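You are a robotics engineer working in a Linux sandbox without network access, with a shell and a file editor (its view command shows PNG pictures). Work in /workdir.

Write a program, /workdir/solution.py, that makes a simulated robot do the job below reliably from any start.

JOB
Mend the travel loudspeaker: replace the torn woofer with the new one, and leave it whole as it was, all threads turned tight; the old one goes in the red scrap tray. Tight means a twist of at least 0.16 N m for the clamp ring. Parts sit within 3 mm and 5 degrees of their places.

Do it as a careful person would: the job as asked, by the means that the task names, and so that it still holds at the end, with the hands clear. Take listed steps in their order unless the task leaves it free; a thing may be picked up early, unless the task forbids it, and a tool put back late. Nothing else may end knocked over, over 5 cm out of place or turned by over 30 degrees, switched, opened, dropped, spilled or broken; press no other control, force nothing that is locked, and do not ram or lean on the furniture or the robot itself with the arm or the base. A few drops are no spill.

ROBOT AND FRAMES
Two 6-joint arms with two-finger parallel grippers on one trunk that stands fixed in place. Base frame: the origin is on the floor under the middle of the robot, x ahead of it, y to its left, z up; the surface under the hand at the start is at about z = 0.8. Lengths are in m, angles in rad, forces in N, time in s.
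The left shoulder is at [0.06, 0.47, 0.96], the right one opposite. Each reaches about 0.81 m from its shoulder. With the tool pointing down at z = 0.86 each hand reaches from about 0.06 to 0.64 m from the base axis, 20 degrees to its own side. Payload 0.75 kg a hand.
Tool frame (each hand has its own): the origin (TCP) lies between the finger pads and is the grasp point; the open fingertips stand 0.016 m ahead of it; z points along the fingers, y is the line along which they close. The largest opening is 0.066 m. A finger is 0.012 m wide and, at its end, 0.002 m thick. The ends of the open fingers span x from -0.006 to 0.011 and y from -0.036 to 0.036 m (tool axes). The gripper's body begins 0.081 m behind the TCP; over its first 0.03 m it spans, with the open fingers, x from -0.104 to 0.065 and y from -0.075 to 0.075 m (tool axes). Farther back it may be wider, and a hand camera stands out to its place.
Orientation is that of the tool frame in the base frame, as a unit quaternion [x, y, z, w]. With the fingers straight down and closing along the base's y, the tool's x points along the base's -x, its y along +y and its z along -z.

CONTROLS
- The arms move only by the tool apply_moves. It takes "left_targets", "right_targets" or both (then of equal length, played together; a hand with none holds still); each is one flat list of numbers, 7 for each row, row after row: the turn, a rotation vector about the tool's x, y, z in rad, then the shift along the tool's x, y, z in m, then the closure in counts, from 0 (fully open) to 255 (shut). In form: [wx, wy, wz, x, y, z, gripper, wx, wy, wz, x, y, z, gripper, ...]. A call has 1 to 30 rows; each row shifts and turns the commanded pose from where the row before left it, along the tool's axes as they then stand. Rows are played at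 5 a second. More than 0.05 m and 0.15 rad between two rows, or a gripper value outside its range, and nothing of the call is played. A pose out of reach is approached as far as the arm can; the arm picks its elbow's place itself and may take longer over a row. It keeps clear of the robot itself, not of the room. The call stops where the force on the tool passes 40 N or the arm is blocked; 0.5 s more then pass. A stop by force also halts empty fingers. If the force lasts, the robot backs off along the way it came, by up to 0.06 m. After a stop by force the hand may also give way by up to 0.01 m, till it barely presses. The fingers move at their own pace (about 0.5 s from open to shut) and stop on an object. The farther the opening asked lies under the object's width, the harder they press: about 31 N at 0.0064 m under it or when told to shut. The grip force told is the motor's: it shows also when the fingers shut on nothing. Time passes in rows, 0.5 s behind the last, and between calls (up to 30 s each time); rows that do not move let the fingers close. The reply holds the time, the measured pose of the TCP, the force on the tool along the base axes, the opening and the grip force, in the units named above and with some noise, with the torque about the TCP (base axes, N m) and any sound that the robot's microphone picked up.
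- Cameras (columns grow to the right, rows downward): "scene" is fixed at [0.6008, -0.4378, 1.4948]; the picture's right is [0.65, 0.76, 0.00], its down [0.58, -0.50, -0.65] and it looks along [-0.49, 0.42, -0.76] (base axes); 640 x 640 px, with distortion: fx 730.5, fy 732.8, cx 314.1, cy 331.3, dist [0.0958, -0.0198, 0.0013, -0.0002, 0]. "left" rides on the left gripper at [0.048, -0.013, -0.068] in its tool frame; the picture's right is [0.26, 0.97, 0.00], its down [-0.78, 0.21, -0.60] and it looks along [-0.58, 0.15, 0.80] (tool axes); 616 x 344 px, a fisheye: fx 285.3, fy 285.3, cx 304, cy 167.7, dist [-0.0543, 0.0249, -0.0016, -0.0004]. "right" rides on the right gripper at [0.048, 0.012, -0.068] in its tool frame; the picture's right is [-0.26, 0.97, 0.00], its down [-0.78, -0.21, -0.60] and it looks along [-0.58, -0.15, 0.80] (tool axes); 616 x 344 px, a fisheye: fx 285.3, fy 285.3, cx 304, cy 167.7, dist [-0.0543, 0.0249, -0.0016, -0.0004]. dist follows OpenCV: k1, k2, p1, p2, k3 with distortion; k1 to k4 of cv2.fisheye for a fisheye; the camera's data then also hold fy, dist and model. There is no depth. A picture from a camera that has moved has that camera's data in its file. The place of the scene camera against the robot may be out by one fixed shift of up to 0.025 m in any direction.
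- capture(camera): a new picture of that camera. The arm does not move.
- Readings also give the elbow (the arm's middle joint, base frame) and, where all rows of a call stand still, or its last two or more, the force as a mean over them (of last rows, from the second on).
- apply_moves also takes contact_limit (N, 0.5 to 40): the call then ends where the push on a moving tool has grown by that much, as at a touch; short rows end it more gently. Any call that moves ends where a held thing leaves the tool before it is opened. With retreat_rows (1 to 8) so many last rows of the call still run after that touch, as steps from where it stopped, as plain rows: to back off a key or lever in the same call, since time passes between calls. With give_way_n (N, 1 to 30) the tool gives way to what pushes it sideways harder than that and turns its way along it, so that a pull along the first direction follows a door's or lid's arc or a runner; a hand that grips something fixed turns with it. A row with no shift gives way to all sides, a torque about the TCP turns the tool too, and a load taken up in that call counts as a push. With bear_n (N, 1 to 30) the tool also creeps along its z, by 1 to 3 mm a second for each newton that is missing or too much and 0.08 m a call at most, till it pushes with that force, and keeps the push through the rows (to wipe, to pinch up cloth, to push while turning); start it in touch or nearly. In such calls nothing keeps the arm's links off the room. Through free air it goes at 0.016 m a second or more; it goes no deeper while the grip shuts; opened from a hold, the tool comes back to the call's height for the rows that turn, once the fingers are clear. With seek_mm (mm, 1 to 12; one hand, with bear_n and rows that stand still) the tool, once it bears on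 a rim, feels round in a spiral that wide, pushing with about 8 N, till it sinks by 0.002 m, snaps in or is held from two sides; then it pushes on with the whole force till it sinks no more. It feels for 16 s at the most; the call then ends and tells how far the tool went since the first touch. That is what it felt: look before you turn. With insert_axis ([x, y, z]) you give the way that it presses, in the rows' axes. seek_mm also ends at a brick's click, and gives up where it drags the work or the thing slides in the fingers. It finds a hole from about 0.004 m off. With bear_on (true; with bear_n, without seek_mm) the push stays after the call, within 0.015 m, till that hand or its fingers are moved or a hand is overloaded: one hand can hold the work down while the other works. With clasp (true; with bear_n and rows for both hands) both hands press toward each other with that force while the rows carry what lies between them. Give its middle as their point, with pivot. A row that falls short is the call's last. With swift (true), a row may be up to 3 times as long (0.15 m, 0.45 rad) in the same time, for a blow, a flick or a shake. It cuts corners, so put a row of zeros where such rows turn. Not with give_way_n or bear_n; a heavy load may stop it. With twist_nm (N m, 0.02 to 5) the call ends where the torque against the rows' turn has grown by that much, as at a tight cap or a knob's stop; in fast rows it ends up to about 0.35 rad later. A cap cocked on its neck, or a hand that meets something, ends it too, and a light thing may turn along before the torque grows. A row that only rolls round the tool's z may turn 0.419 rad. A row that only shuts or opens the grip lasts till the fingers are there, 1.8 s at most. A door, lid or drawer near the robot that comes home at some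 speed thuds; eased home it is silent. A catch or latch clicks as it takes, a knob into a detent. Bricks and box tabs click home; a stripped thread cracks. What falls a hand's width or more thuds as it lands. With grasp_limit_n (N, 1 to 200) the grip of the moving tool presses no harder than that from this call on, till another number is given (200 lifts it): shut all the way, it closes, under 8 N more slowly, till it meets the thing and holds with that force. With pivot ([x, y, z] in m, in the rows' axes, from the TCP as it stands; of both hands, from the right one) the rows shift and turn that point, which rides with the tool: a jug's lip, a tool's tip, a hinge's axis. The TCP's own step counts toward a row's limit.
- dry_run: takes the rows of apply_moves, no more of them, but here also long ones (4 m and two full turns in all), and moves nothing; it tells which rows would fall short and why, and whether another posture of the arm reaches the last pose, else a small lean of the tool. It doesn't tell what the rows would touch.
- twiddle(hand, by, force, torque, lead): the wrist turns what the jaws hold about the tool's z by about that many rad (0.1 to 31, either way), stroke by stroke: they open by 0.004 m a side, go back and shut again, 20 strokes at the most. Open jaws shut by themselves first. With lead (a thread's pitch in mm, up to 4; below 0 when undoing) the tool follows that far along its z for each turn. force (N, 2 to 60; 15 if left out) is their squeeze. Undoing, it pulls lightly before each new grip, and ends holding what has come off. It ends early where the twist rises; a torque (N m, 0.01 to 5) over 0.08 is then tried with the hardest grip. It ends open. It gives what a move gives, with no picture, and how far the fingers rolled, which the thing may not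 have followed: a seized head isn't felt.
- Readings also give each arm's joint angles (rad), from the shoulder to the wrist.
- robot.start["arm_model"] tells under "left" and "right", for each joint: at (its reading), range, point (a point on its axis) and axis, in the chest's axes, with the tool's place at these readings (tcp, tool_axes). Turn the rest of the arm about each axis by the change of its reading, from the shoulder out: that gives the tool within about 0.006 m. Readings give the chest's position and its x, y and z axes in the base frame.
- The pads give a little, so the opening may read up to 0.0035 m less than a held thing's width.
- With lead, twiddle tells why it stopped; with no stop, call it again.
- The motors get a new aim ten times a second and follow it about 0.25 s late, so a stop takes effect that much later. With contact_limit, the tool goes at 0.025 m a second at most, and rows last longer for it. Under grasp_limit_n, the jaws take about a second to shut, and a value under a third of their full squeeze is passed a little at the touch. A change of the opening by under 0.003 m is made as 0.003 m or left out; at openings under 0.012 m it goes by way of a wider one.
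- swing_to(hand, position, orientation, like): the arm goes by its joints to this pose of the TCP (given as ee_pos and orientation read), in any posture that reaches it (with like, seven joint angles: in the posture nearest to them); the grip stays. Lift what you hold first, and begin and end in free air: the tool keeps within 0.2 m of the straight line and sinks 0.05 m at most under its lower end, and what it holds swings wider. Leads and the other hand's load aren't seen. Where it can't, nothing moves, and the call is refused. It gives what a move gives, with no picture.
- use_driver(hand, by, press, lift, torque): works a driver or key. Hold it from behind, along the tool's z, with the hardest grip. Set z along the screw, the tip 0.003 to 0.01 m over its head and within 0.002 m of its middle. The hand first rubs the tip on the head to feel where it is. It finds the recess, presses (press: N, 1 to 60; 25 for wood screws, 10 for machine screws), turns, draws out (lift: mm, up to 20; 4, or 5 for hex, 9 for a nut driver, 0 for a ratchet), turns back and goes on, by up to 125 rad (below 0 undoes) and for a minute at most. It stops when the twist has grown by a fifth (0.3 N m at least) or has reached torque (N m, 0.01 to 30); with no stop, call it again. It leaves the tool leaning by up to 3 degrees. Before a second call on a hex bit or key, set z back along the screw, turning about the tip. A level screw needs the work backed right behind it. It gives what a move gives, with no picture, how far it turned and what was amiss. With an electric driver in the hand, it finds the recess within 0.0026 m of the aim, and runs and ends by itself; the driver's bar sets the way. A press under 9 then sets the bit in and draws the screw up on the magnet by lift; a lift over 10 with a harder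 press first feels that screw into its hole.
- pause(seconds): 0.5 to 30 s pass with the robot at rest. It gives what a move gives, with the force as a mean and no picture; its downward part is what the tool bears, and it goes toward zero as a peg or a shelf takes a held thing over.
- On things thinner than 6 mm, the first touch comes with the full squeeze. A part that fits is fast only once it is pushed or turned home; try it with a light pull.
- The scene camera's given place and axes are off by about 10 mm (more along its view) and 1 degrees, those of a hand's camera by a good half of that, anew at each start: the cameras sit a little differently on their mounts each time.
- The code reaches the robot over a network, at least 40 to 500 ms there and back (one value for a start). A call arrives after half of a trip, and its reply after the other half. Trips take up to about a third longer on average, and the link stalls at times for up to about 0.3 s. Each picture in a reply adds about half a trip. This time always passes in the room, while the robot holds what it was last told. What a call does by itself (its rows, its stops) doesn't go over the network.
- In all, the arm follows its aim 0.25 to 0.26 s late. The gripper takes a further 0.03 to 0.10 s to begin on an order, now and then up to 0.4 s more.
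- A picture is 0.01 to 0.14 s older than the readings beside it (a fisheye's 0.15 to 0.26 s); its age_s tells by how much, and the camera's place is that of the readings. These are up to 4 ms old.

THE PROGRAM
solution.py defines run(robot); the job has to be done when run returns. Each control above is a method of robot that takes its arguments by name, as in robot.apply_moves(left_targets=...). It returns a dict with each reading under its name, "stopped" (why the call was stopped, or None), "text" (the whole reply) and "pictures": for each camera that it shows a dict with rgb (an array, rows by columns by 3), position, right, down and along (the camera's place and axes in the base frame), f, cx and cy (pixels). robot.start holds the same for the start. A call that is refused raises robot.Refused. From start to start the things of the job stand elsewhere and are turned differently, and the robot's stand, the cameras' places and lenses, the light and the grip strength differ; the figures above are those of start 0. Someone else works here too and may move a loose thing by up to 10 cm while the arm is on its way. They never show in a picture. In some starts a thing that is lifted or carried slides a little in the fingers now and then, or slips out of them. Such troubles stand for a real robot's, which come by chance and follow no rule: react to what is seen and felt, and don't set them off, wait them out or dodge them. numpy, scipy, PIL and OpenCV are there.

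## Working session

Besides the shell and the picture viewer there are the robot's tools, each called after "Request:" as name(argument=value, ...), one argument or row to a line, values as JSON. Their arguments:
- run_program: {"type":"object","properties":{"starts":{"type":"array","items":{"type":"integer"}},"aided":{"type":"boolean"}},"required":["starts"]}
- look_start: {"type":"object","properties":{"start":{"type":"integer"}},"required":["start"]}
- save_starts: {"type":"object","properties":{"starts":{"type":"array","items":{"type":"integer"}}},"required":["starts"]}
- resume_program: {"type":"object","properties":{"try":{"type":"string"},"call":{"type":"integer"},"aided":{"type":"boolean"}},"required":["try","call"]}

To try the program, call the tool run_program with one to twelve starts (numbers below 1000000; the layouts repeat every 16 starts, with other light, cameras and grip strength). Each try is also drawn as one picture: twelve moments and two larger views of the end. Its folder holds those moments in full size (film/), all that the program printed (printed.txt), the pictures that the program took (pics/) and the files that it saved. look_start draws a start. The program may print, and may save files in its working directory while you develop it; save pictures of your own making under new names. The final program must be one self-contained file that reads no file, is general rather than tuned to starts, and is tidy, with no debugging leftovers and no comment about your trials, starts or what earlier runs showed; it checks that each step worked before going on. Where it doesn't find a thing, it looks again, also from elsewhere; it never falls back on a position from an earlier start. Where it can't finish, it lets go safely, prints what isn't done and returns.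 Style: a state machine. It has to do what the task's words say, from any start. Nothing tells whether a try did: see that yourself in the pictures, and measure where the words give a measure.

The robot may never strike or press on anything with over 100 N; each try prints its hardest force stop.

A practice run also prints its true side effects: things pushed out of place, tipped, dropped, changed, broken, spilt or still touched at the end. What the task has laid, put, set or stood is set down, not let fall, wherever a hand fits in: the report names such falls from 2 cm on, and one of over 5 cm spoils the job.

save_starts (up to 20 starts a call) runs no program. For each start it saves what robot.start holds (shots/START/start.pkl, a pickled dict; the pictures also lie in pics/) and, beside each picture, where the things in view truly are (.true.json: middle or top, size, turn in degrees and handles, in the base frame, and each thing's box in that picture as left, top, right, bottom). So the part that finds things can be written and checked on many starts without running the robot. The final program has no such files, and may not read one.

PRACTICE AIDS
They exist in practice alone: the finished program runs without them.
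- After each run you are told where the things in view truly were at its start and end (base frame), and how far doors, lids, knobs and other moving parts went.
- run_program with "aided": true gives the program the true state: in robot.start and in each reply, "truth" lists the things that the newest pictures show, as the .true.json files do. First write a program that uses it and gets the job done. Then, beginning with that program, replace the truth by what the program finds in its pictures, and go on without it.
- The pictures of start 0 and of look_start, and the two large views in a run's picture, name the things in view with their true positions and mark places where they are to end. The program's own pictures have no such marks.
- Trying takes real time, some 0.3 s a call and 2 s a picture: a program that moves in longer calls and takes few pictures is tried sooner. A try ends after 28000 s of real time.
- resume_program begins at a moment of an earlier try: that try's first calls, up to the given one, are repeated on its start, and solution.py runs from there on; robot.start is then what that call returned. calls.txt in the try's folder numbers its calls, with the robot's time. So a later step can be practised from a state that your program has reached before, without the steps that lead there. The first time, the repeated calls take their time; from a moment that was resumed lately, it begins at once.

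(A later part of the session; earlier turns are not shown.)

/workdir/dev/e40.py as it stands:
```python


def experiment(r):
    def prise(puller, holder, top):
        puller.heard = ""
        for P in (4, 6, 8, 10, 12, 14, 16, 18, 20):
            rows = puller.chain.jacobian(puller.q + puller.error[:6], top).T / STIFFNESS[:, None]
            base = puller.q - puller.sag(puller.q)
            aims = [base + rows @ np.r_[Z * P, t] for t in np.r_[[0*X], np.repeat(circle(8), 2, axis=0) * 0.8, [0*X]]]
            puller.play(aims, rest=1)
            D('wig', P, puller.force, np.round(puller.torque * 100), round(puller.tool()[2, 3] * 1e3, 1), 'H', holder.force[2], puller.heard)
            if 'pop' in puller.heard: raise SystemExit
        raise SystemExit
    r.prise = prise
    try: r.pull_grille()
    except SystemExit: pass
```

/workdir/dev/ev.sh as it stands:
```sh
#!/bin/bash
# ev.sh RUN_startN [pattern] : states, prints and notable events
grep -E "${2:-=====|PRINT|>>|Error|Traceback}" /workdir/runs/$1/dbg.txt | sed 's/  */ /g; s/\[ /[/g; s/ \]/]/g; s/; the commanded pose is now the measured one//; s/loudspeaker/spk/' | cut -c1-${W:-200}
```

```bash
cd /workdir; W=230 dev/ev.sh 062_start13 '.' | head -60
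```

```text
[2 p0 t2] ===== SEARCH spk [495 -91 824] y-46 t0 | grille [474 -68 852] y-46 t0 | ring [474 -68 851] y-46 t0 | torn [474 -68 843] y-46 t0 | new [378 -41 812] y29 t0
[3 p1 t2] ===== CALIBRATE spk [495 -91 824] y-46 t0 | grille [474 -68 852] y-46 t0 | ring [474 -68 851] y-46 t0 | torn [474 -68 843] y-46 t0 | new [378 -41 812] y29 t0
[6 p2 t13] learn left 163 0.92 miss [15.1 -22.5 22.5 -5. 3.8 3.9] rest [1. 0.7 1.4 -0. 0. -0.] case [472.7 -56.6] -47.6 err [-1. 0.1 0.3 5.5 0.9 1.9] [-0.3 0.1 -0.1]
[8 p3 t17] learn left 198 0.98 miss [3.2 1.4 -0.2 0.6 0.2 0.4] rest [0.2 0.3 0.4 0. 0.1 -0.] case [483.5 -52.3] -45.8 err [-0.3 0.1 0.5 5.7 0.1 1.2] [-0.5 -0. -0.2]
[11 p4 t28] learn left 80 0.63 miss [0. -0. 0.2 0.5 0.2 -0.2] rest [-0. -0. 0.1 0.2 0. -0.1] case [485.9 -52.] -45.3 err [-0.2 0.1 0.3 5.8 0. 0.7] [-0.6 -0. -1.3]
[14 p5 t40] learn right 202 0.98 miss [-4.5 -10.5 3.7 1.8 -2.6 1.4] rest [0.2 -0. 0.2 0. -0.1 -0.] case [471.7 -64.4] -46.8 err [0.6 0.1 0.1 -1.4 1. 4.6] [0.7 1.5 0.5]
[16 p6 t45] learn right 178 0.98 miss [-0.6 0.4 0.9 0.9 -0.5 0.2] rest [-0. 0.1 0. 0.4 -0.2 0.] case [473. -66.6] -46.6 err [0. 0.4 -0.3 -1.3 1.8 3.9] [0.7 4.5 1.1]
[18 p7 t50] learn right 177 0.99 miss [0.2 -2.6 -0.7 -0.3 0.1 -0.2] rest [0. -0.2 0. -0.1 0.1 -0.] case [473.6 -66.8] -46.5 err [-0. 0.4 -0.7 -1.3 2.2 3.8] [0.7 5.2 -0.7]
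[18 p7 t50] ===== SLIDE spk [495 -91 824] y-46 t0 | grille [474 -68 852] y-46 t0 | ring [474 -68 851] y-46 t0 | torn [474 -68 843] y-46 t0 | new [378 -41 812] y29 t0
[20 p8 t55] learn right 142 0.97 miss [-1.1 -0.7 -0.7 -0.2 0.5 0.1] rest [-0.1 -0.1 -0.1 -0.1 0.2 0.1] case [472.9 -67.1] -46.5 err [0.1 0.1 -0.4 -1.5 2. 4.1] [0.8 5. -1.9]
[22 p9 t56] learn right 141 0.95 miss [0. -0.2 -0.1 -0.2 0.3 0.1] rest [0.1 0. -0. -0.1 0.2 0.1] case [473.1 -66.7] -46.5 err [0.1 0.1 -0.5 -1.5 2. 4.1] [0.8 4.8 -2.2]
[26 p9 t62] settle right 4 [-0.5 0.1 0.8 -0.1 0.2 0.1]
[34 p10 t73] learn right 118 0.98 miss [-0.1 0. 0.2 0. 0. 1.6] rest [-0. 0. 0.1 -0. 0. 0.] case [464.9 -74.4] -44.5 err [0.1 0.1 -0.5 -1.5 2. 4.1] [0.8 4.7 -2.3]
[34 p10 t73] ===== PULL_GRILLE spk [488 -98 824] y-44 t0 | grille [466 -76 852] y-45 t0 | ring [466 -76 851] y-44 t0 | torn [466 -77 843] y-44 t0 | new [378 -41 812] y29 t0
[36 p11 t76] learn right 169 0.98 miss [0.3 -0.2 0.3 0. -0. -0.1] rest [0. -0.1 0.1 -0. 0. -0.] case [464.8 -74.6] -44.5 err [0.2 0. -0.5 -1.5 2. 4.2] [0.8 4.7 -2.5]
[41 p11 t84] settle right 4 [-0.4 0. 2.4 -0.2 -0.1 0.5]
[43 p11 t87] push right -22.0 F [-3.8 0.6 22.5] z 856.7
[45 p12 t93] learn left 59 0.87 miss [0.5 1.1 -0.9 -0.1 -0.1 -0.2] rest [0.1 0.2 -0.4 -0.1 -0.1 -0.1] case [464.9 -73.9] -44.6 err [-1.5 0.2 0.2 5.8 0.1 0.6] [-1.2 -4.9 -0.8]
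[47 p13 t95] learn left 49 0.83 miss [0.1 -0.1 -0.4 -0.3 -0. -0.] rest [0.1 -0. -0.2 -0.2 -0. -0.] case [465. -73.7] -44.6 err [-1.5 0.1 0.3 5.8 0.1 0.6] [-1.2 -5.1 -0.7]
[55 p13 t105] settle left 8 [-0.2 0.9 -0. -0.2 0. 0.1]
[58 p13 t113] push left 5.0 F [3.6 -3.5 -4.4] z 864.0
[59 p13 t117] push left 7.0 F [2.8 -4.3 -11.4] z 864.5
[60 p13 t122] >> apply_moves ['heard: pop']
[60 p13 t122] push left 9.0 F [-1.8 3.9 -4.3] z 874.4
[72 p15 t145] >> apply_moves ['stopped in row 2 (left hand): the force on the tool passed its limit at 44 N (the readings are from after the stop)']
[72 p15 t145] settle left 5 [7.6 -8.4 32.3 -2.5 -2.6 -0.9]
[72 p15 t145] PRINT pull the grille off: the left arm was stopped in row 2 (left hand): the force on the tool passed its limit at 44 N (the readings are from after the stop)
[75 p15 t148] ===== PUT_DOWN spk [426 27 824] y-19 t0 | grille [397 37 854] y-3 t1 | ring [397 37 851] y-19 t0 | torn [397 37 843] y-22 t0 | new [369 -39 812] y37 t0
[79 p16 t154] >> apply_moves ['stopped in row 12 (left hand): the force on the tool passed its limit at 48 N (the readings are from after the stop)']
[79 p16 t154] settle left 2 [1.7 -4.1 36.7 -0.2 -1.8 -1.8]
[79 p16 t154] PRINT set down what a hand holds: the left arm was stopped in row 12 (left hand): the force on the tool passed its limit at 48 N (the readings are from after the stop)
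[82 p16 t156] ===== PUT_DOWN spk [423 36 824] y-27 t0 | grille [395 50 854] y-3 t1 | ring [395 50 851] y-26 t0 | torn [395 50 843] y-29 t0 | new [369 -39 812] y37 t0
[86 p17 t167] >> apply_moves ['stopped in row 10 (left hand): the force on the tool passed its limit at 42 N (the readings are from after the stop)']
[86 p17 t167] settle left 2 [-1.2 -6.8 37.6 -2.1 -0.5 -1.2]
[86 p17 t167] PRINT set down what a hand holds: the left arm was stopped in row 10 (left hand): the force on the tool passed its limit at 42 N (the readings are from after the stop)
[89 p17 t169] ===== PUT_DOWN spk [417 28 824] y-39 t0 | grille [393 47 854] y-92 t0 | ring [393 48 851] y-48 t0 | torn [393 48 843] y-42 t0 | new [369 -39 812] y37 t0
[93 p18 t177] >> apply_moves ['stopped in row 12 (left hand): the force on the tool passed its limit at 43 N (the readings are from after the stop)']
[93 p18 t177] settle left 2 [-0.7 -8.1 39. -2.2 0.4 0.9]
[93 p18 t177] PRINT set down what a hand holds: the left arm was stopped in row 12 (left hand): the force on the tool passed its limit at 43 N (the readings are from after the stop)
[96 p18 t180] ===== PUT_DOWN spk [416 24 824] y-42 t0 | grille [393 45 855] y-149 t3 | ring [393 45 851] y-51 t0 | torn [393 44 843] y-51 t0 | new [369 -39 812] y37 t0
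[101 p19 t192] >> apply_moves ['stopped in row 11 (left hand): the force on the tool passed its limit at 45 N (the readings are from after the stop)']
[101 p19 t192] settle left 2 [-1.6 -0.4 37.8 1.5 -1.5 -2.4]
[101 p19 t192] PRINT set down what a hand holds: the left arm was stopped in row 11 (left hand): the force on the tool passed its limit at 45 N (the readings are from after the stop)
[104 p19 t195] ===== PUT_DOWN spk [407 81 824] y61 t0 | grille [392 54 855] y28 t1 | ring [392 54 851] y52 t0 | torn [392 54 843] y52 t0 | new [369 -39 812] y37 t0
[108 p20 t204] >> apply_moves ['stopped in row 11 (left hand): the force on the tool passed its limit at 47 N (the readings are from after the stop)']
[108 p20 t204] settle left 2 [2.1 -9.7 37.8 -2.8 -2. -0.7]
[108 p20 t204] PRINT set down what a hand holds: the left arm was stopped in row 11 (left hand): the force on the tool passed its limit at 47 N (the readings are from after the stop)
[111 p20 t207] ===== PUT_DOWN spk [409 72 824] y65 t0 | grille [396 44 855] y-61 t3 | ring [396 44 851] y56 t0 | torn [397 44 843] y48 t0 | new [369 -39 812] y37 t0
[115 p21 t215] >> apply_moves ['stopped in row 11 (left hand): the force on the tool passed its limit at 46 N (the readings are from after the stop)']
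[115 p21 t215] settle left 2 [4.2 -3.1 38.5 -1.9 0.4 1.5]
[115 p21 t215] PRINT set down what a hand holds: the left arm was stopped in row 11 (left hand): the force on the tool passed its limit at 46 N (the readings are from after the stop)
[120 p21 t222] >> apply_moves ['stopped in row 12 (left hand): the force on the tool passed its limit at 44 N (the readings are from after the stop)']
[120 p21 t222] settle left 2 [3.8 -4.8 38.4 -2.5 -0.4 1.]
[120 p21 t222] PRINT while drawing back: the left arm was stopped in row 12 (left hand): the force on the tool passed its limit at 44 N (the readings are from after the stop)
[121 p21 t227] PRINT Not done: set down what a hand holds; unscrew the clamp ring; put the torn woofer in the scrap tray; put the new woofer in; set the clamp ring on its thread; turn the clamp ring tight; set the grille on; press
[121 p21 t227] ===== END spk [418 78 824] y66 t0 | grille [351 474 1041] y-93 t37 | ring [406 50 851] y58 t0 | torn [406 50 843] y50 t0 | new [369 -39 812] y37 t0
```

```bash
cd /workdir; W=230 dev/ev.sh 062_start14 '=====|PRINT|>>|judge|identify' | head -40
```

```text
[2 p0 t2] ===== SEARCH spk [432 21 824] y-139 t0 | grille [456 42 852] y-139 t0 | ring [456 42 851] y-139 t0 | torn [456 42 843] y-139 t0 | new [494 -107 812] y-63 t0
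[3 p1 t2] ===== CALIBRATE spk [432 21 824] y-139 t0 | grille [456 42 852] y-139 t0 | ring [456 42 851] y-139 t0 | torn [456 42 843] y-139 t0 | new [494 -107 812] y-63 t0
[17 p7 t45] ===== SEARCH spk [432 21 824] y-139 t0 | grille [456 42 852] y-139 t0 | ring [456 42 851] y-139 t0 | torn [456 42 843] y-139 t0 | new [494 -107 812] y-63 t0
[18 p8 t45] ===== SLIDE spk [432 21 824] y-139 t0 | grille [456 42 852] y-139 t0 | ring [456 42 851] y-139 t0 | torn [456 42 843] y-139 t0 | new [494 -107 812] y-63 t0
[36 p11 t90] ===== PULL_GRILLE spk [420 35 824] y-136 t0 | grille [443 56 852] y-138 t0 | ring [443 56 851] y-136 t0 | torn [442 56 843] y-120 t0 | new [494 -107 812] y-63 t0
[66 p14 t164] >> apply_moves ['heard: pop']
[81 p16 t194] ===== UNSCREW spk [420 34 824] y-137 t0 | grille [379 124 810] y-149 t0 | ring [443 55 851] y-137 t0 | torn [442 55 843] y-120 t0 | new [494 -107 812] y-63 t0
[165 p28 t363] ===== SCRAP spk [420 35 824] y-135 t0 | grille [379 124 810] y-149 t0 | ring [482 152 808] y-47 t0 | torn [442 57 843] y-119 t0 | new [494 -107 812] y-63 t0
[188 p33 t407] ===== INSERT spk [419 36 824] y-134 t0 | grille [379 124 810] y-149 t0 | ring [482 152 808] y-47 t0 | torn [388 240 816] y-14 t0 | new [494 -107 812] y-63 t0
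[231 p39 t474] judge new woofer [-0.6 -0.1 -0.] 0.2
[231 p39 t474] ===== SEAT_RING spk [419 36 824] y-134 t0 | grille [379 124 810] y-149 t0 | ring [482 152 808] y-47 t0 | torn [388 240 816] y-14 t0 | new [441 59 843] y-71 t0
[268 p45 t534] PRINT set the clamp ring on its thread: the spk is not where it was
[273 p45 t542] ===== SEARCH spk [623 86 838] y43 t164 | grille [379 124 810] y-149 t0 | ring [593 62 816] y37 t164 | torn [388 240 816] y-14 t0 | new [595 64 823] y25 t164
[275 p46 t544] ===== SLIDE spk [623 86 838] y43 t164 | grille [379 124 810] y-149 t0 | ring [593 62 816] y37 t164 | torn [388 240 816] y-14 t0 | new [595 64 823] y25 t164
[279 p47 t561] PRINT slide the speaker within reach: the spk is not where it was
[283 p47 t568] ===== SEARCH spk [623 86 838] y43 t164 | grille [379 124 810] y-149 t0 | ring [593 62 816] y37 t164 | torn [388 240 816] y-14 t0 | new [595 64 823] y25 t164
[304 p56 t626] ===== SLIDE spk [623 86 838] y43 t164 | grille [379 124 810] y-149 t0 | ring [593 62 816] y37 t164 | torn [388 240 816] y-14 t0
[308 p57 t642] PRINT slide the speaker within reach: the spk is not where it was
[312 p57 t648] ===== SEARCH spk [623 86 838] y43 t164 | grille [379 124 810] y-149 t0 | ring [593 62 816] y37 t164 | torn [388 240 816] y-14 t0
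[328 p64 t689] ===== SLIDE spk [623 86 838] y43 t164 | grille [379 124 810] y-149 t0 | ring [593 62 816] y37 t164 | torn [388 240 816] y-14 t0 | new [595 64 823] y25 t164
[331 p65 t699] PRINT slide the speaker within reach: the spk is not where it was
[335 p65 t704] ===== SEARCH spk [623 86 838] y43 t164 | grille [379 124 810] y-149 t0 | ring [593 62 816] y37 t164 | torn [388 240 816] y-14 t0 | new [595 64 823] y25 t164
[353 p73 t750] ===== SLIDE spk [623 86 838] y43 t164 | grille [379 124 810] y-149 t0 | ring [593 62 816] y37 t164 | torn [388 240 816] y-14 t0 | new [595 64 823] y25 t164
[357 p74 t766] PRINT slide the speaker within reach: the clamp ring is not where it was
[361 p74 t770] ===== SEARCH spk [623 86 838] y43 t164 | grille [379 124 810] y-149 t0 | ring [593 62 816] y37 t164 | torn [388 240 816] y-14 t0
[374 p80 t806] identify clamp ring 2 [592. 56. 816.] None | [' ring [593 62 816] y37 t164 ']
[388 p86 t849] identify clamp ring 2 [592. 52. 816.] None | [' ring [593 62 816] y37 t164 ']
[392 p88 t862] PRINT find a thing: the clamp ring is nowhere to be seen
[396 p88 t867] ===== SEARCH spk [623 86 838] y43 t164 | grille [379 124 810] y-149 t0 | ring [593 62 816] y37 t164 | torn [388 240 816] y-14 t0
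[409 p94 t903] identify clamp ring 2 [592. 56. 816.] None | [' ring [593 62 816] y37 t164 ']
[423 p100 t947] identify clamp ring 2 [592. 52. 816.] None | [' ring [593 62 816] y37 t164 ']
[427 p102 t961] PRINT find a thing: the clamp ring is nowhere to be seen
[431 p102 t966] ===== SEARCH spk [623 86 838] y43 t164 | grille [379 124 810] y-149 t0 | ring [593 62 816] y37 t164 | torn [388 240 816] y-14 t0
[444 p108 t1002] identify clamp ring 2 [592. 56. 816.] None | [' ring [593 62 816] y37 t164 ']
[458 p114 t1045] identify clamp ring 2 [592. 52. 816.] None | [' ring [593 62 816] y37 t164 ']
[462 p116 t1058] PRINT find a thing: the clamp ring is nowhere to be seen
[466 p116 t1063] ===== SEARCH spk [623 86 838] y43 t164 | grille [379 124 810] y-149 t0 | ring [593 62 816] y37 t164 | torn [388 240 816] y-14 t0
[479 p122 t1099] identify clamp ring 2 [592. 56. 816.] None | [' ring [593 62 816] y37 t164 ']
[493 p128 t1142] identify clamp ring 2 [592. 52. 816.] None | [' ring [593 62 816] y37 t164 ']
[497 p130 t1154] PRINT find a thing: the clamp ring is nowhere to be seen
```

```bash
cd /workdir; cat dev/calls.py; W=230 dev/ev.sh 062_start14 '^\[2[3-7][0-9] ' | head -30; python3 dev/calls.py 062_start14 250 270
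```

```text
# calls.py RUN from to [arm]: compact per-call readings
import sys,pickle,glob,numpy as np
np.set_printoptions(precision=1,suppress=True,linewidth=220)
d=glob.glob(f'/workdir/runs/{sys.argv[1]}*')[0]; LOG,V=pickle.load(open(d+'/log.pkl','rb'))
first=int(open(d+'/dbg.txt').readline().split()[0][1:]); off=first if first>2 else 0
a,b=int(sys.argv[2]),int(sys.argv[3]); last={}
for i,(m,k,r) in enumerate(LOG,1+off):
    if not a<=i<=b: continue
    if m=='capture':
        T={t['name']:t for t in r.get('truth') or [] if 'centre' in t}
        s=' | '.join(f"{n.split()[-1 if 'woofer' not in n else 0][:5]} {np.round(np.array(T[n]['centre'])*1e3).astype(int)} y{T[n]['yaw']:.0f} t{T[n]['tilt']}" for n in ('travel loudspeaker','round grille','clamp ring','torn woofer','new woofer') if n in T and (last.get(n)!=(T[n]['centre'],T[n]['yaw'])))
        for n in T: last[n]=(T[n]['centre'],T[n].get('yaw'))
        print(i,'look',k['camera'][0],' '.join(s.split())); continue
    arm=sys.argv[4] if len(sys.argv)>4 else k.get('hand') or ('left' if 'left_targets' in k else 'right')
    rows=np.reshape(k.get(arm+'_targets',[]),(-1,7))
    o={x:y for x,y in k.items() if x in('twist_nm','grasp_limit_n')}
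    s=f"{i} {m[:5]} {arm[0]} n{len(rows)} t{r['t']:.0f} p{np.array(r[arm+'_ee_pos'])*1e3} q5 {r[arm+'_joint angles'][6]:.2f} F{np.round(r[arm+'_force']).astype(int)} Tz{r[arm+'_ft_torque'][2]:.2f} w{r[arm+'_grip_width']*1e3:.1f} {o or ''} {(r['stopped'] or '')[:60]} {r.get('heard') or ''}"
    print(' '.join(s.split()))
[231 p39 t474] learn right 242 0.97 miss [0.2 -0. 0.1 -0.1 -0.2 0.3] rest [0.1 -0. 0. -0.1 -0.1 0.2] case [449.6 57.4] -135.0 err [-0.9 0. -0.6 1.1 -0.7 5.] [0.2 1.5 -2.1]
[231 p39 t474] judge new woofer [-0.6 -0.1 -0.] 0.2
[231 p39 t474] ===== SEAT_RING spk [419 36 824] y-134 t0 | grille [379 124 810] y-149 t0 | ring [482 152 808] y-47 t0 | torn [388 240 816] y-14 t0 | new [441 59 843] y-71 t0
[239 p41 t494] settle left 3 [-0.3 0.3 -0.7 0. 0. 0.]
[245 p43 t506] learn left 152 0.99 miss [-1.1 1.5 -0. -0.2 -0.2 1.4] rest [-0.5 0.3 0.1 -0.3 -0.3 0.9] case [449.3 57.4] -134.9 err [0.3 0.4 -0.5 0.4 -1.9 -1.1] [-0.4 -1.2 -0.]
[251 p43 t515] settle left 6 [0.6 -0.2 0.9 -0. -0.1 0.]
[252 p44 t515] learn left 161 0.98 miss [-0.1 0.3 0.1 -0.2 -0.3 0.9] rest [-0.1 0. 0.1 -0.2 -0.3 0.6] case [449.1 57.5] -134.9 err [0.2 0.4 -0.5 0.4 -1.9 -0.9] [-0.4 -1.2 0.]
[255 p44 t519] settle left 3 [0.6 -0.6 1.5 0.1 -0. -0.2]
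[265 p44 t532] settle left 10 [-0.4 0.2 1.3 0.3 0. 0.3]
[268 p45 t534] PRINT set the clamp ring on its thread: the spk is not where it was
[273 p45 t542] ===== SEARCH spk [623 86 838] y43 t164 | grille [379 124 810] y-149 t0 | ring [593 62 816] y37 t164 | torn [388 240 816] y-14 t0 | new [595 64 823] y25 t164
[275 p46 t544] ===== SLIDE spk [623 86 838] y43 t164 | grille [379 124 810] y-149 t0 | ring [593 62 816] y37 t164 | torn [388 240 816] y-14 t0 | new [595 64 823] y25 t164
[279 p47 t561] PRINT slide the speaker within reach: the spk is not where it was
250 apply l n2 t513 p[437.1 59.9 888.4] q5 -1.71 F[-1 1 -2] Tz0.00 w49.3
251 apply l n2 t515 p[437.1 59.7 888.7] q5 -1.71 F[-2 3 -1] Tz-0.01 w49.3
252 look l louds [419 36 824] y-134 t0 | grill [379 124 810] y-149 t0 | ring [439 58 876] y-121 t0 | torn [388 240 816] y-14 t0 | new [441 59 843] y-71 t0
253 swing l n0 t516 p[437.2 59.7 889.2] q5 -1.71 F[-1 1 0] Tz0.00 w49.3
254 apply l n2 t518 p[437.3 59.6 889.3] q5 -1.71 F[-2 1 -1] Tz0.01 w49.3
255 apply l n2 t519 p[437.4 59.2 889.3] q5 -1.71 F[0 0 0] Tz-0.01 w49.3
256 swing l n0 t520 p[437.4 59.2 889.5] q5 -1.71 F[-1 3 -1] Tz-0.04 w49.3
257 apply l n6 t522 p[437.6 58.6 877.6] q5 -1.69 F[ 0 -2 2] Tz0.00 w49.3
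258 apply l n2 t523 p[436. 60.8 878.4] q5 -1.69 F[-2 3 -1] Tz-0.01 w49.3
259 apply l n2 t524 p[436. 60.6 878.7] q5 -1.69 F[-2 1 -1] Tz0.05 w49.3
260 apply l n2 t526 p[437.8 57.9 877.8] q5 -1.69 F[ 3 -3 1] Tz0.03 w49.3
261 apply l n2 t527 p[436.1 60.3 876.7] q5 -1.69 F[ 1 -2 0] Tz-0.01 w49.3
262 apply l n2 t528 p[436.9 59.6 878.3] q5 -1.69 F[-1 2 -1] Tz0.01 w49.3
263 apply l n2 t529 p[437.4 59. 878.2] q5 -1.69 F[ 2 -3 1] Tz0.00 w49.3
264 apply l n2 t530 p[436.7 59.5 877.2] q5 -1.69 F[ 0 -1 1] Tz0.01 w49.3
265 apply l n2 t532 p[436.4 60.1 878.1] q5 -1.69 F[-1 2 -1] Tz-0.02 w49.3
266 apply l n1 t533 p[436.6 59.8 878.1] q5 -1.69 F[ 2 -3 1] Tz0.01 w66.1 {'grasp_limit_n': 200}
267 apply l n4 t534 p[436.8 59.8 886.8] q5 -1.69 F[-1 1 -2] Tz-0.03 w66.1
268 look l louds [623 86 838] y43 t164 | ring [593 62 816] y37 t164 | new [595 64 823] y25 t164
269 swing l n0 t537 p[435.7 59.8 884.6] q5 -1.69 F[ 4 -4 1] Tz-0.01 w66.1
270 apply l n9 t539 p[434.8 60.6 910.7] q5 -1.70 F[ 0 0 -2] Tz-0.02 w66.1
```

```bash
cd /workdir; W=230 dev/ev.sh 062_start0 '^\[2[2-5][0-9] ' | head -30; python3 dev/calls.py 062_start0 232 252
```

```text
[221 p39 t400] learn right 129 0.97 miss [0.1 0.3 0. 0.1 0.1 -0.2] rest [0. 0.1 -0. 0.1 0.1 -0.1] case [359.3 -177.] -84.4 err [2.2 0.2 -0.4 -4.2 -2.8 -1.8] [-1.1 0.9 -0.5]
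[221 p39 t400] judge new woofer [-0.4 0.4 -0.2] 0.5
[221 p39 t400] ===== SEAT_RING spk [357 -212 824] y-85 t0 | grille [406 -83 810] y-150 t0 | ring [272 -220 808] y-47 t0 | torn [319 5 816] y-61 t0 | new [355 -181 843] y-104 t0
[229 p41 t411] settle right 4 [0. -0.7 -0.1 -0.5 0.3 -0.7]
[235 p43 t420] learn right 83 1.01 miss [0.5 0.7 0.1 0.2 -0.1 -0.] rest [0.2 0.2 0. 0.1 -0.1 -0.] case [359.4 -177.] -84.4 err [2.2 0.2 -0.3 -4.2 -2.8 -1.8] [-1.2 1. -0.4]
[238 p43 t425] settle right 3 [0.3 0.9 -0.2 0.1 -0.1 0.2]
[239 p44 t425] learn right 78 1.03 miss [0.2 -0.1 -0.2 -0.1 -0.1 -0.] rest [0.1 -0. -0.1 -0.1 -0.1 -0.] case [359.4 -177.] -84.4 err [2.2 0.2 -0.3 -4.2 -2.8 -1.8] [-1.2 1. -0.4]
[243 p44 t429] settle right 4 [0.3 -0. 0.8 -0.2 0.2 -0.1]
[248 p44 t435] settle right 5 [0.5 0.3 0.3 -0. 0.2 -0.3]
[249 p44 t436] >> apply_moves ['stopped in row 1 (right hand): the force on the tool passed its limit at 40 N (the readings are from after the stop)']
[249 p44 t436] PRINT set the clamp ring on its thread: the right arm was stopped in row 1 (right hand): the force on the tool passed its limit at 40 N (the readings are from after the stop)
[256 p44 t443] ===== SEARCH spk [369 -216 824] y-67 t0 | grille [406 -83 810] y-150 t0 | ring [356 -188 856] y-48 t0 | torn [319 5 816] y-61 t0 | new [356 -188 846] y-119 t8
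232 apply r n9 t418 p[ 267.9 -230.2 850.1] q5 -1.72 F[ 0 -1 -3] Tz0.00 w49.7
233 look r louds [ 357 -212 824] y-85 t0 | grill [406 -83 810] y-150 t0 | ring [ 271 -221 839] y-46 t0 | torn [319 5 816] y-61 t0 | new [ 355 -181 843] y-104 t0
234 apply r n9 t420 p[ 348. -190.2 893. ] q5 -1.92 F[-3 -2 0] Tz0.07 w49.7
235 look r ring [ 352 -182 882] y-45 t1
236 swing r n0 t422 p[ 348.3 -190. 891.8] q5 -1.92 F[-3 -3 0] Tz-0.01 w49.7
237 apply r n4 t424 p[ 350.3 -187.9 886.8] q5 -1.92 F[0 1 2] Tz0.01 w49.7
238 apply r n2 t425 p[ 350.2 -188. 886.6] q5 -1.92 F[ 0 -1 0] Tz-0.02 w49.7
239 look r ring [ 353 -180 876] y-45 t1
240 swing r n0 t426 p[ 350.3 -188. 886.6] q5 -1.92 F[0 0 1] Tz-0.01 w49.7
241 apply r n2 t427 p[ 351. -188.5 887.2] q5 -1.92 F[ 2 3 -1] Tz0.04 w49.7
242 apply r n2 t428 p[ 350. -189.2 887.3] q5 -1.92 F[ 0 -2 -1] Tz0.00 w49.7
243 apply r n2 t429 p[ 350.1 -189. 887.5] q5 -1.92 F[-1 -1 0] Tz0.03 w49.7
244 swing r n0 t430 p[ 350.1 -188.9 887.6] q5 -1.92 F[1 0 0] Tz0.02 w49.7
245 apply r n5 t432 p[ 350.4 -188. 875.2] q5 -1.92 F[1 1 1] Tz-0.01 w49.7
246 apply r n2 t433 p[ 350. -190.2 874.2] q5 -1.91 F[ 0 0 -1] Tz0.02 w49.7
247 apply r n2 t434 p[ 350.2 -189.6 875.6] q5 -1.91 F[ 2 2 -1] Tz0.02 w49.7
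248 apply r n2 t435 p[ 350.5 -189. 876. ] q5 -1.91 F[ 0 -1 -2] Tz0.01 w49.7
249 apply r n1 t436 p[ 351.5 -188. 878.6] q5 -1.91 F[1 2 0] Tz0.00 w65.9 {'grasp_limit_n': 200} stopped in row 1 (right hand): the force on the tool passed
250 swing l n0 t437 p[ 346. 471.5 1049.2] q5 1.49 F[0 1 0] Tz0.02 w65.9
251 swing r n0 t438 p[ 351.3 -188. 878.3] q5 -1.91 F[0 0 0] Tz0.04 w65.9
252 apply r n2 t439 p[ 351.3 -188. 878.4] q5 -1.91 F[0 0 0] Tz0.03 w65.9
```

```bash
cd /workdir; for f in dev/e2[0-6].py dev/e3[0-9].py dev/e40.py; do echo "== $f $(wc -l < $f) $(head -3 $f | tr '\n' ' ' | cut -c1-200)"; done; cat dev/ring_common.py
```

```text
== dev/e20.py 1 CYCLES = [(200, (-1.2, 0.5), 0.0065, 0), (200, (0, 0), 0.0065, 0), (200, (0, 1.2), 0.0065, 0), ('drop', (0, 0), 0.0065, 0), ('drop', (-1, 0.5), 0.0065, 0), (200, (1, 0), 0.0065, 0), (200, (0, 0), 0.00
== dev/e21.py 48 def pick(c, P, part, guess, axes, pad):     c.travel(P, P.joints_for(at(guess + Z * 0.03, axes, pad)))     s = see_part(P.look(), part, pose(guess), 0.03, 0.002, 2); D('see', s.frame[:3, 3] * 1e3, s.s
== dev/e22.py 38 def pick(c, P, part, guess, axes, pad):     c.travel(P, P.joints_for(at(guess + Z * 0.03, axes, pad)))     s = see_part(P.look(), part, pose(guess), 0.03, 0.002, 2); D('see', s.frame[:3, 3] * 1e3, s.s
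== dev/e23.py 9 def line(P):     T = _NOW['truth']; L = T['travel loudspeaker']; r = T['clamp ring']; w = T['new woofer']     return f"ring {r['centre'][0]*1e3:.0f} {r['centre'][1]*1e3:.0f} {r['centre'][2]*1e3:.0f} t
== dev/e24.py 20 def line(P):     T = _NOW['truth']; L = T['travel loudspeaker']; r = T['clamp ring']; w = T['new woofer']     return f"ring {r['centre'][0]*1e3:.0f} {r['centre'][1]*1e3:.0f} {r['centre'][2]*1e3:.0f} t
== dev/e25.py 20 def line(P):     T = _NOW['truth']; r = T['clamp ring']; w = T['new woofer']     return f"ring {r['centre'][0]*1e3:.0f} {r['centre'][1]*1e3:.0f} {r['centre'][2]*1e3:.0f} t{r['tilt']} y{r['yaw']:.0f} w
== dev/e26.py 33 _last = [None] def ch(tag, out):     T = _NOW['truth']; L = T['travel loudspeaker']; r = T['clamp ring']; w = T['new woofer'] 
== dev/e30.py 22 def jitter(c, P, tag, n=5):     out = []; W = []     for i in range(n): 
== dev/e31.py 14 def swing(A, aim):     tool = A.chain.forward(aim)     A.command("swing_to", hand=A.name, position=tool[:3, 3].tolist(), orientation=Rotation.from_matrix(tool[:3, :3]).as_quat().tolist(), like=np.inse
== dev/e32.py 28 def pos():     T = _NOW['truth']     return np.r_[np.array(T['clamp ring']['centre']) * 1e3, T['travel loudspeaker']['yaw'], T['new woofer']['yaw'], T['new woofer']['centre'][2] * 1e3, T['clamp ring']
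== dev/e33.py 33 def pos():     T = _NOW['truth']     return np.r_[np.array(T['clamp ring']['centre']) * 1e3, T['travel loudspeaker']['yaw'], T['new woofer']['yaw'], T['new woofer']['centre'][2] * 1e3] 
== dev/e34.py 30 def swing(A, aim):     tool = A.chain.forward(aim)     A.command("swing_to", hand=A.name, position=tool[:3, 3].tolist(), orientation=Rotation.from_matrix(tool[:3, :3]).as_quat().tolist(), like=np.inse
== dev/e35.py 32 def swing(A, aim):     tool = A.chain.forward(aim)     A.command("swing_to", hand=A.name, position=tool[:3, 3].tolist(), orientation=Rotation.from_matrix(tool[:3, :3]).as_quat().tolist(), like=np.inse
== dev/e36.py 12 def rel():     T = _NOW['truth']; return T['travel loudspeaker']['yaw'], (T['clamp ring']['yaw'] - T['travel loudspeaker']['yaw']) % 360 def experiment(r): 
== dev/e37.py 8 def experiment(r):     c = r.cell; P = c.right; P.read(r.robot.start); c.left.read(r.robot.start); P.closure = 255.0     P.relax(); t0 = P.tool() 
== dev/e38.py 16 def experiment(r):     c = r.cell; P = c.right; P.read(r.robot.start); c.left.read(r.robot.start); P.closure = 255.0     P.relax(); t0 = P.tool() 
== dev/e39.py 16 def experiment(r):     c = r.cell; P = c.left; H = c.right; P.read(r.robot.start); H.read(r.robot.start); P.closure = 255.0; H.closure = 255.0     P.relax(); H.relax(); H.push(-Z * 22); t0 = P.tool() 
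== dev/e40.py 16   def experiment(r): 
J6 = np.eye(6)[5]
def level(f): return flat_pose(*f[:3, 3], yaw_of(f))
def ring_seen(c, P, guess):
    v = P.look()
    s = see_part(v, RING, guess, 0.01, 0.002, 2)
    if 0: D('ring', (inverse(P.tool()) @ s.frame)[:3, 3] * 1e3, round(np.degrees(tilt_of(s.frame)), 1), round(s.share, 2), 'z', round(s.frame[2, 3] * 1e3, 1))
    return (s.frame if s else guess), v
def roll(P, centre, angle, step=0.13, **o):
    T, q, aims = P.tool(), P.q, []
    for a in np.linspace(0, angle, int(abs(angle) / step) + 2)[1:]:
        q = P.joints_for(pose(centre) @ flat_pose(0, 0, 0, -a) @ pose(-centre) @ T, q); aims.append(P.aim + q - P.q)
    return P.play(aims, rest=1, **o)
def regrip(c, P, R, q5, press):
    P.play([P.q - P.sag(P.q)], rest=1); P.set_opening(WIDEST); P.play([P.aim + J6 * (q5 - P.q[5])], rest=1)
    R, v = ring_seen(c, P, R); c.case_may_have_moved(0.01); c.case[:2, 3] = R[:2, 3]; S = c.sight_case(P, v, reach=0.015); R, v = ring_seen(c, P, level(R))
    axes = hand_axes(yaw_of(P.tool() @ pose(axes=about_y(np.pi))), 0)
    P.settle(at(R[:3, 3] - Z * 0.012, axes, Z * 0.016))
    P.set_opening(0.0); pass
    P.play([P.q - P.sag(P.q) + P.load_aim(-Z * press)], rest=1)
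    return ring_seen(c, P, level(R))[0]
def refind(c, P):
    P.look(); t = _NOW['truth']['clamp ring']['centre']
    if abs(t[2] - 0.856) > 0.003: return None
    g = pose([t[0] - 0.001, t[1] - 0.004, 0.864])
    if np.linalg.norm(gap(g, P.tool())[:2]) > 0.012:
        P.set_opening(WIDEST); P.relax(); P.move(shifted(P.tool(), Z * 0.03)); P.move(at(g[:3, 3] + Z * 0.015, c.axes, Z * 0.016), rest=1)
    t = _NOW['truth']['travel loudspeaker']; c.case = flat_pose(*g[:2, 3], TABLE, np.radians(t['yaw'] - 1.3))
    return level(ring_seen(c, P, g)[0])

def rel(): 
    T = _NOW['truth']; return round(np.degrees(wrap(np.radians(T['clamp ring']['yaw'] - T['travel loudspeaker']['yaw']))))
def seat(c, P, axis, held, mode, off, h):
    axes = hand_axes(yaw_of(P.tool() @ pose(axes=about_y(np.pi))), 0)
    P.settle(at(axis + Z * 0.012, axes, held), 0.001, 0.002); R, v = ring_seen(c, P, pose(axis + Z * 0.012)); held = (inverse(P.tool()) @ R)[:3, 3]
    P.settle(at(axis + Z * h + axes[:, 0] * off, axes, held), 0.0005, 0.0006); R, v = ring_seen(c, P, pose(axis + Z * h)); D('A', mode, 'rel', rel(), (R[:3, 3] - axis) * 1e3, TR())
    if mode == 'drop': P.set_opening(0.056)
    else:
        for f in (4, 8): r = P.play([P.q - P.sag(P.q) + P.load_aim(-Z * f)], rest=1)
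    R = refind(c, P); D('B', TR()); return R
```

```bash
cd /workdir; cat dev/pic.py; ls runs/062_start14/pics | sed -n 85,96p; python3 dev/pic.py 062_start14 44 45
```

```text
# pic.py RUN p1 p2 ... : montage of hand pictures (by picture number), with the case fit drawn if -f
exec(open('/workdir/dev/lab.py').read())
args=[a for a in sys.argv[2:] if a[0]!='-']; V={v['pic']:v for v in load_run(sys.argv[1])}; ims=[]
for p in map(int,args):
    v=V[p]['view']; im=bgr(v)
    if '-f' in sys.argv:
        s=fit_outline(v,search_case(v,case_outline(RING),true_case(V[p]['truth']),0.01,0.01,0.1),case_outline(RING),spread(.01,.005,2,6))
        if s:
            c=case_outline(RING)(v,s.frame)[0]
            for u in v.pixels(apply(s.frame,c.points)): cv2.circle(im,tuple(np.round(u).astype(int).tolist()),1,(255,0,255),-1)
            for u in edge_matches(v,s.frame,c,2.5)[2]: cv2.circle(im,tuple(np.round(u).astype(int).tolist()),1,(0,255,0),-1)
            print(p,s.support,round(s.share,2))
    cv2.putText(im,f'p{p}',(5,18),0,.6,(0,255,255),2); ims.append(im)
while len(ims)%2 and len(ims)>1: ims.append(0*ims[0])
cv2.imwrite('/tmp/m.png',np.vstack([np.hstack(ims[i:i+2]) for i in range(0,len(ims),2)]))
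273_left.json
273_left.png
275_left.json
275_left.png
283_left.json
283_left.png
285_left.json
285_left.png
292_left.json
292_left.png
309_left.json
309_left.png
```

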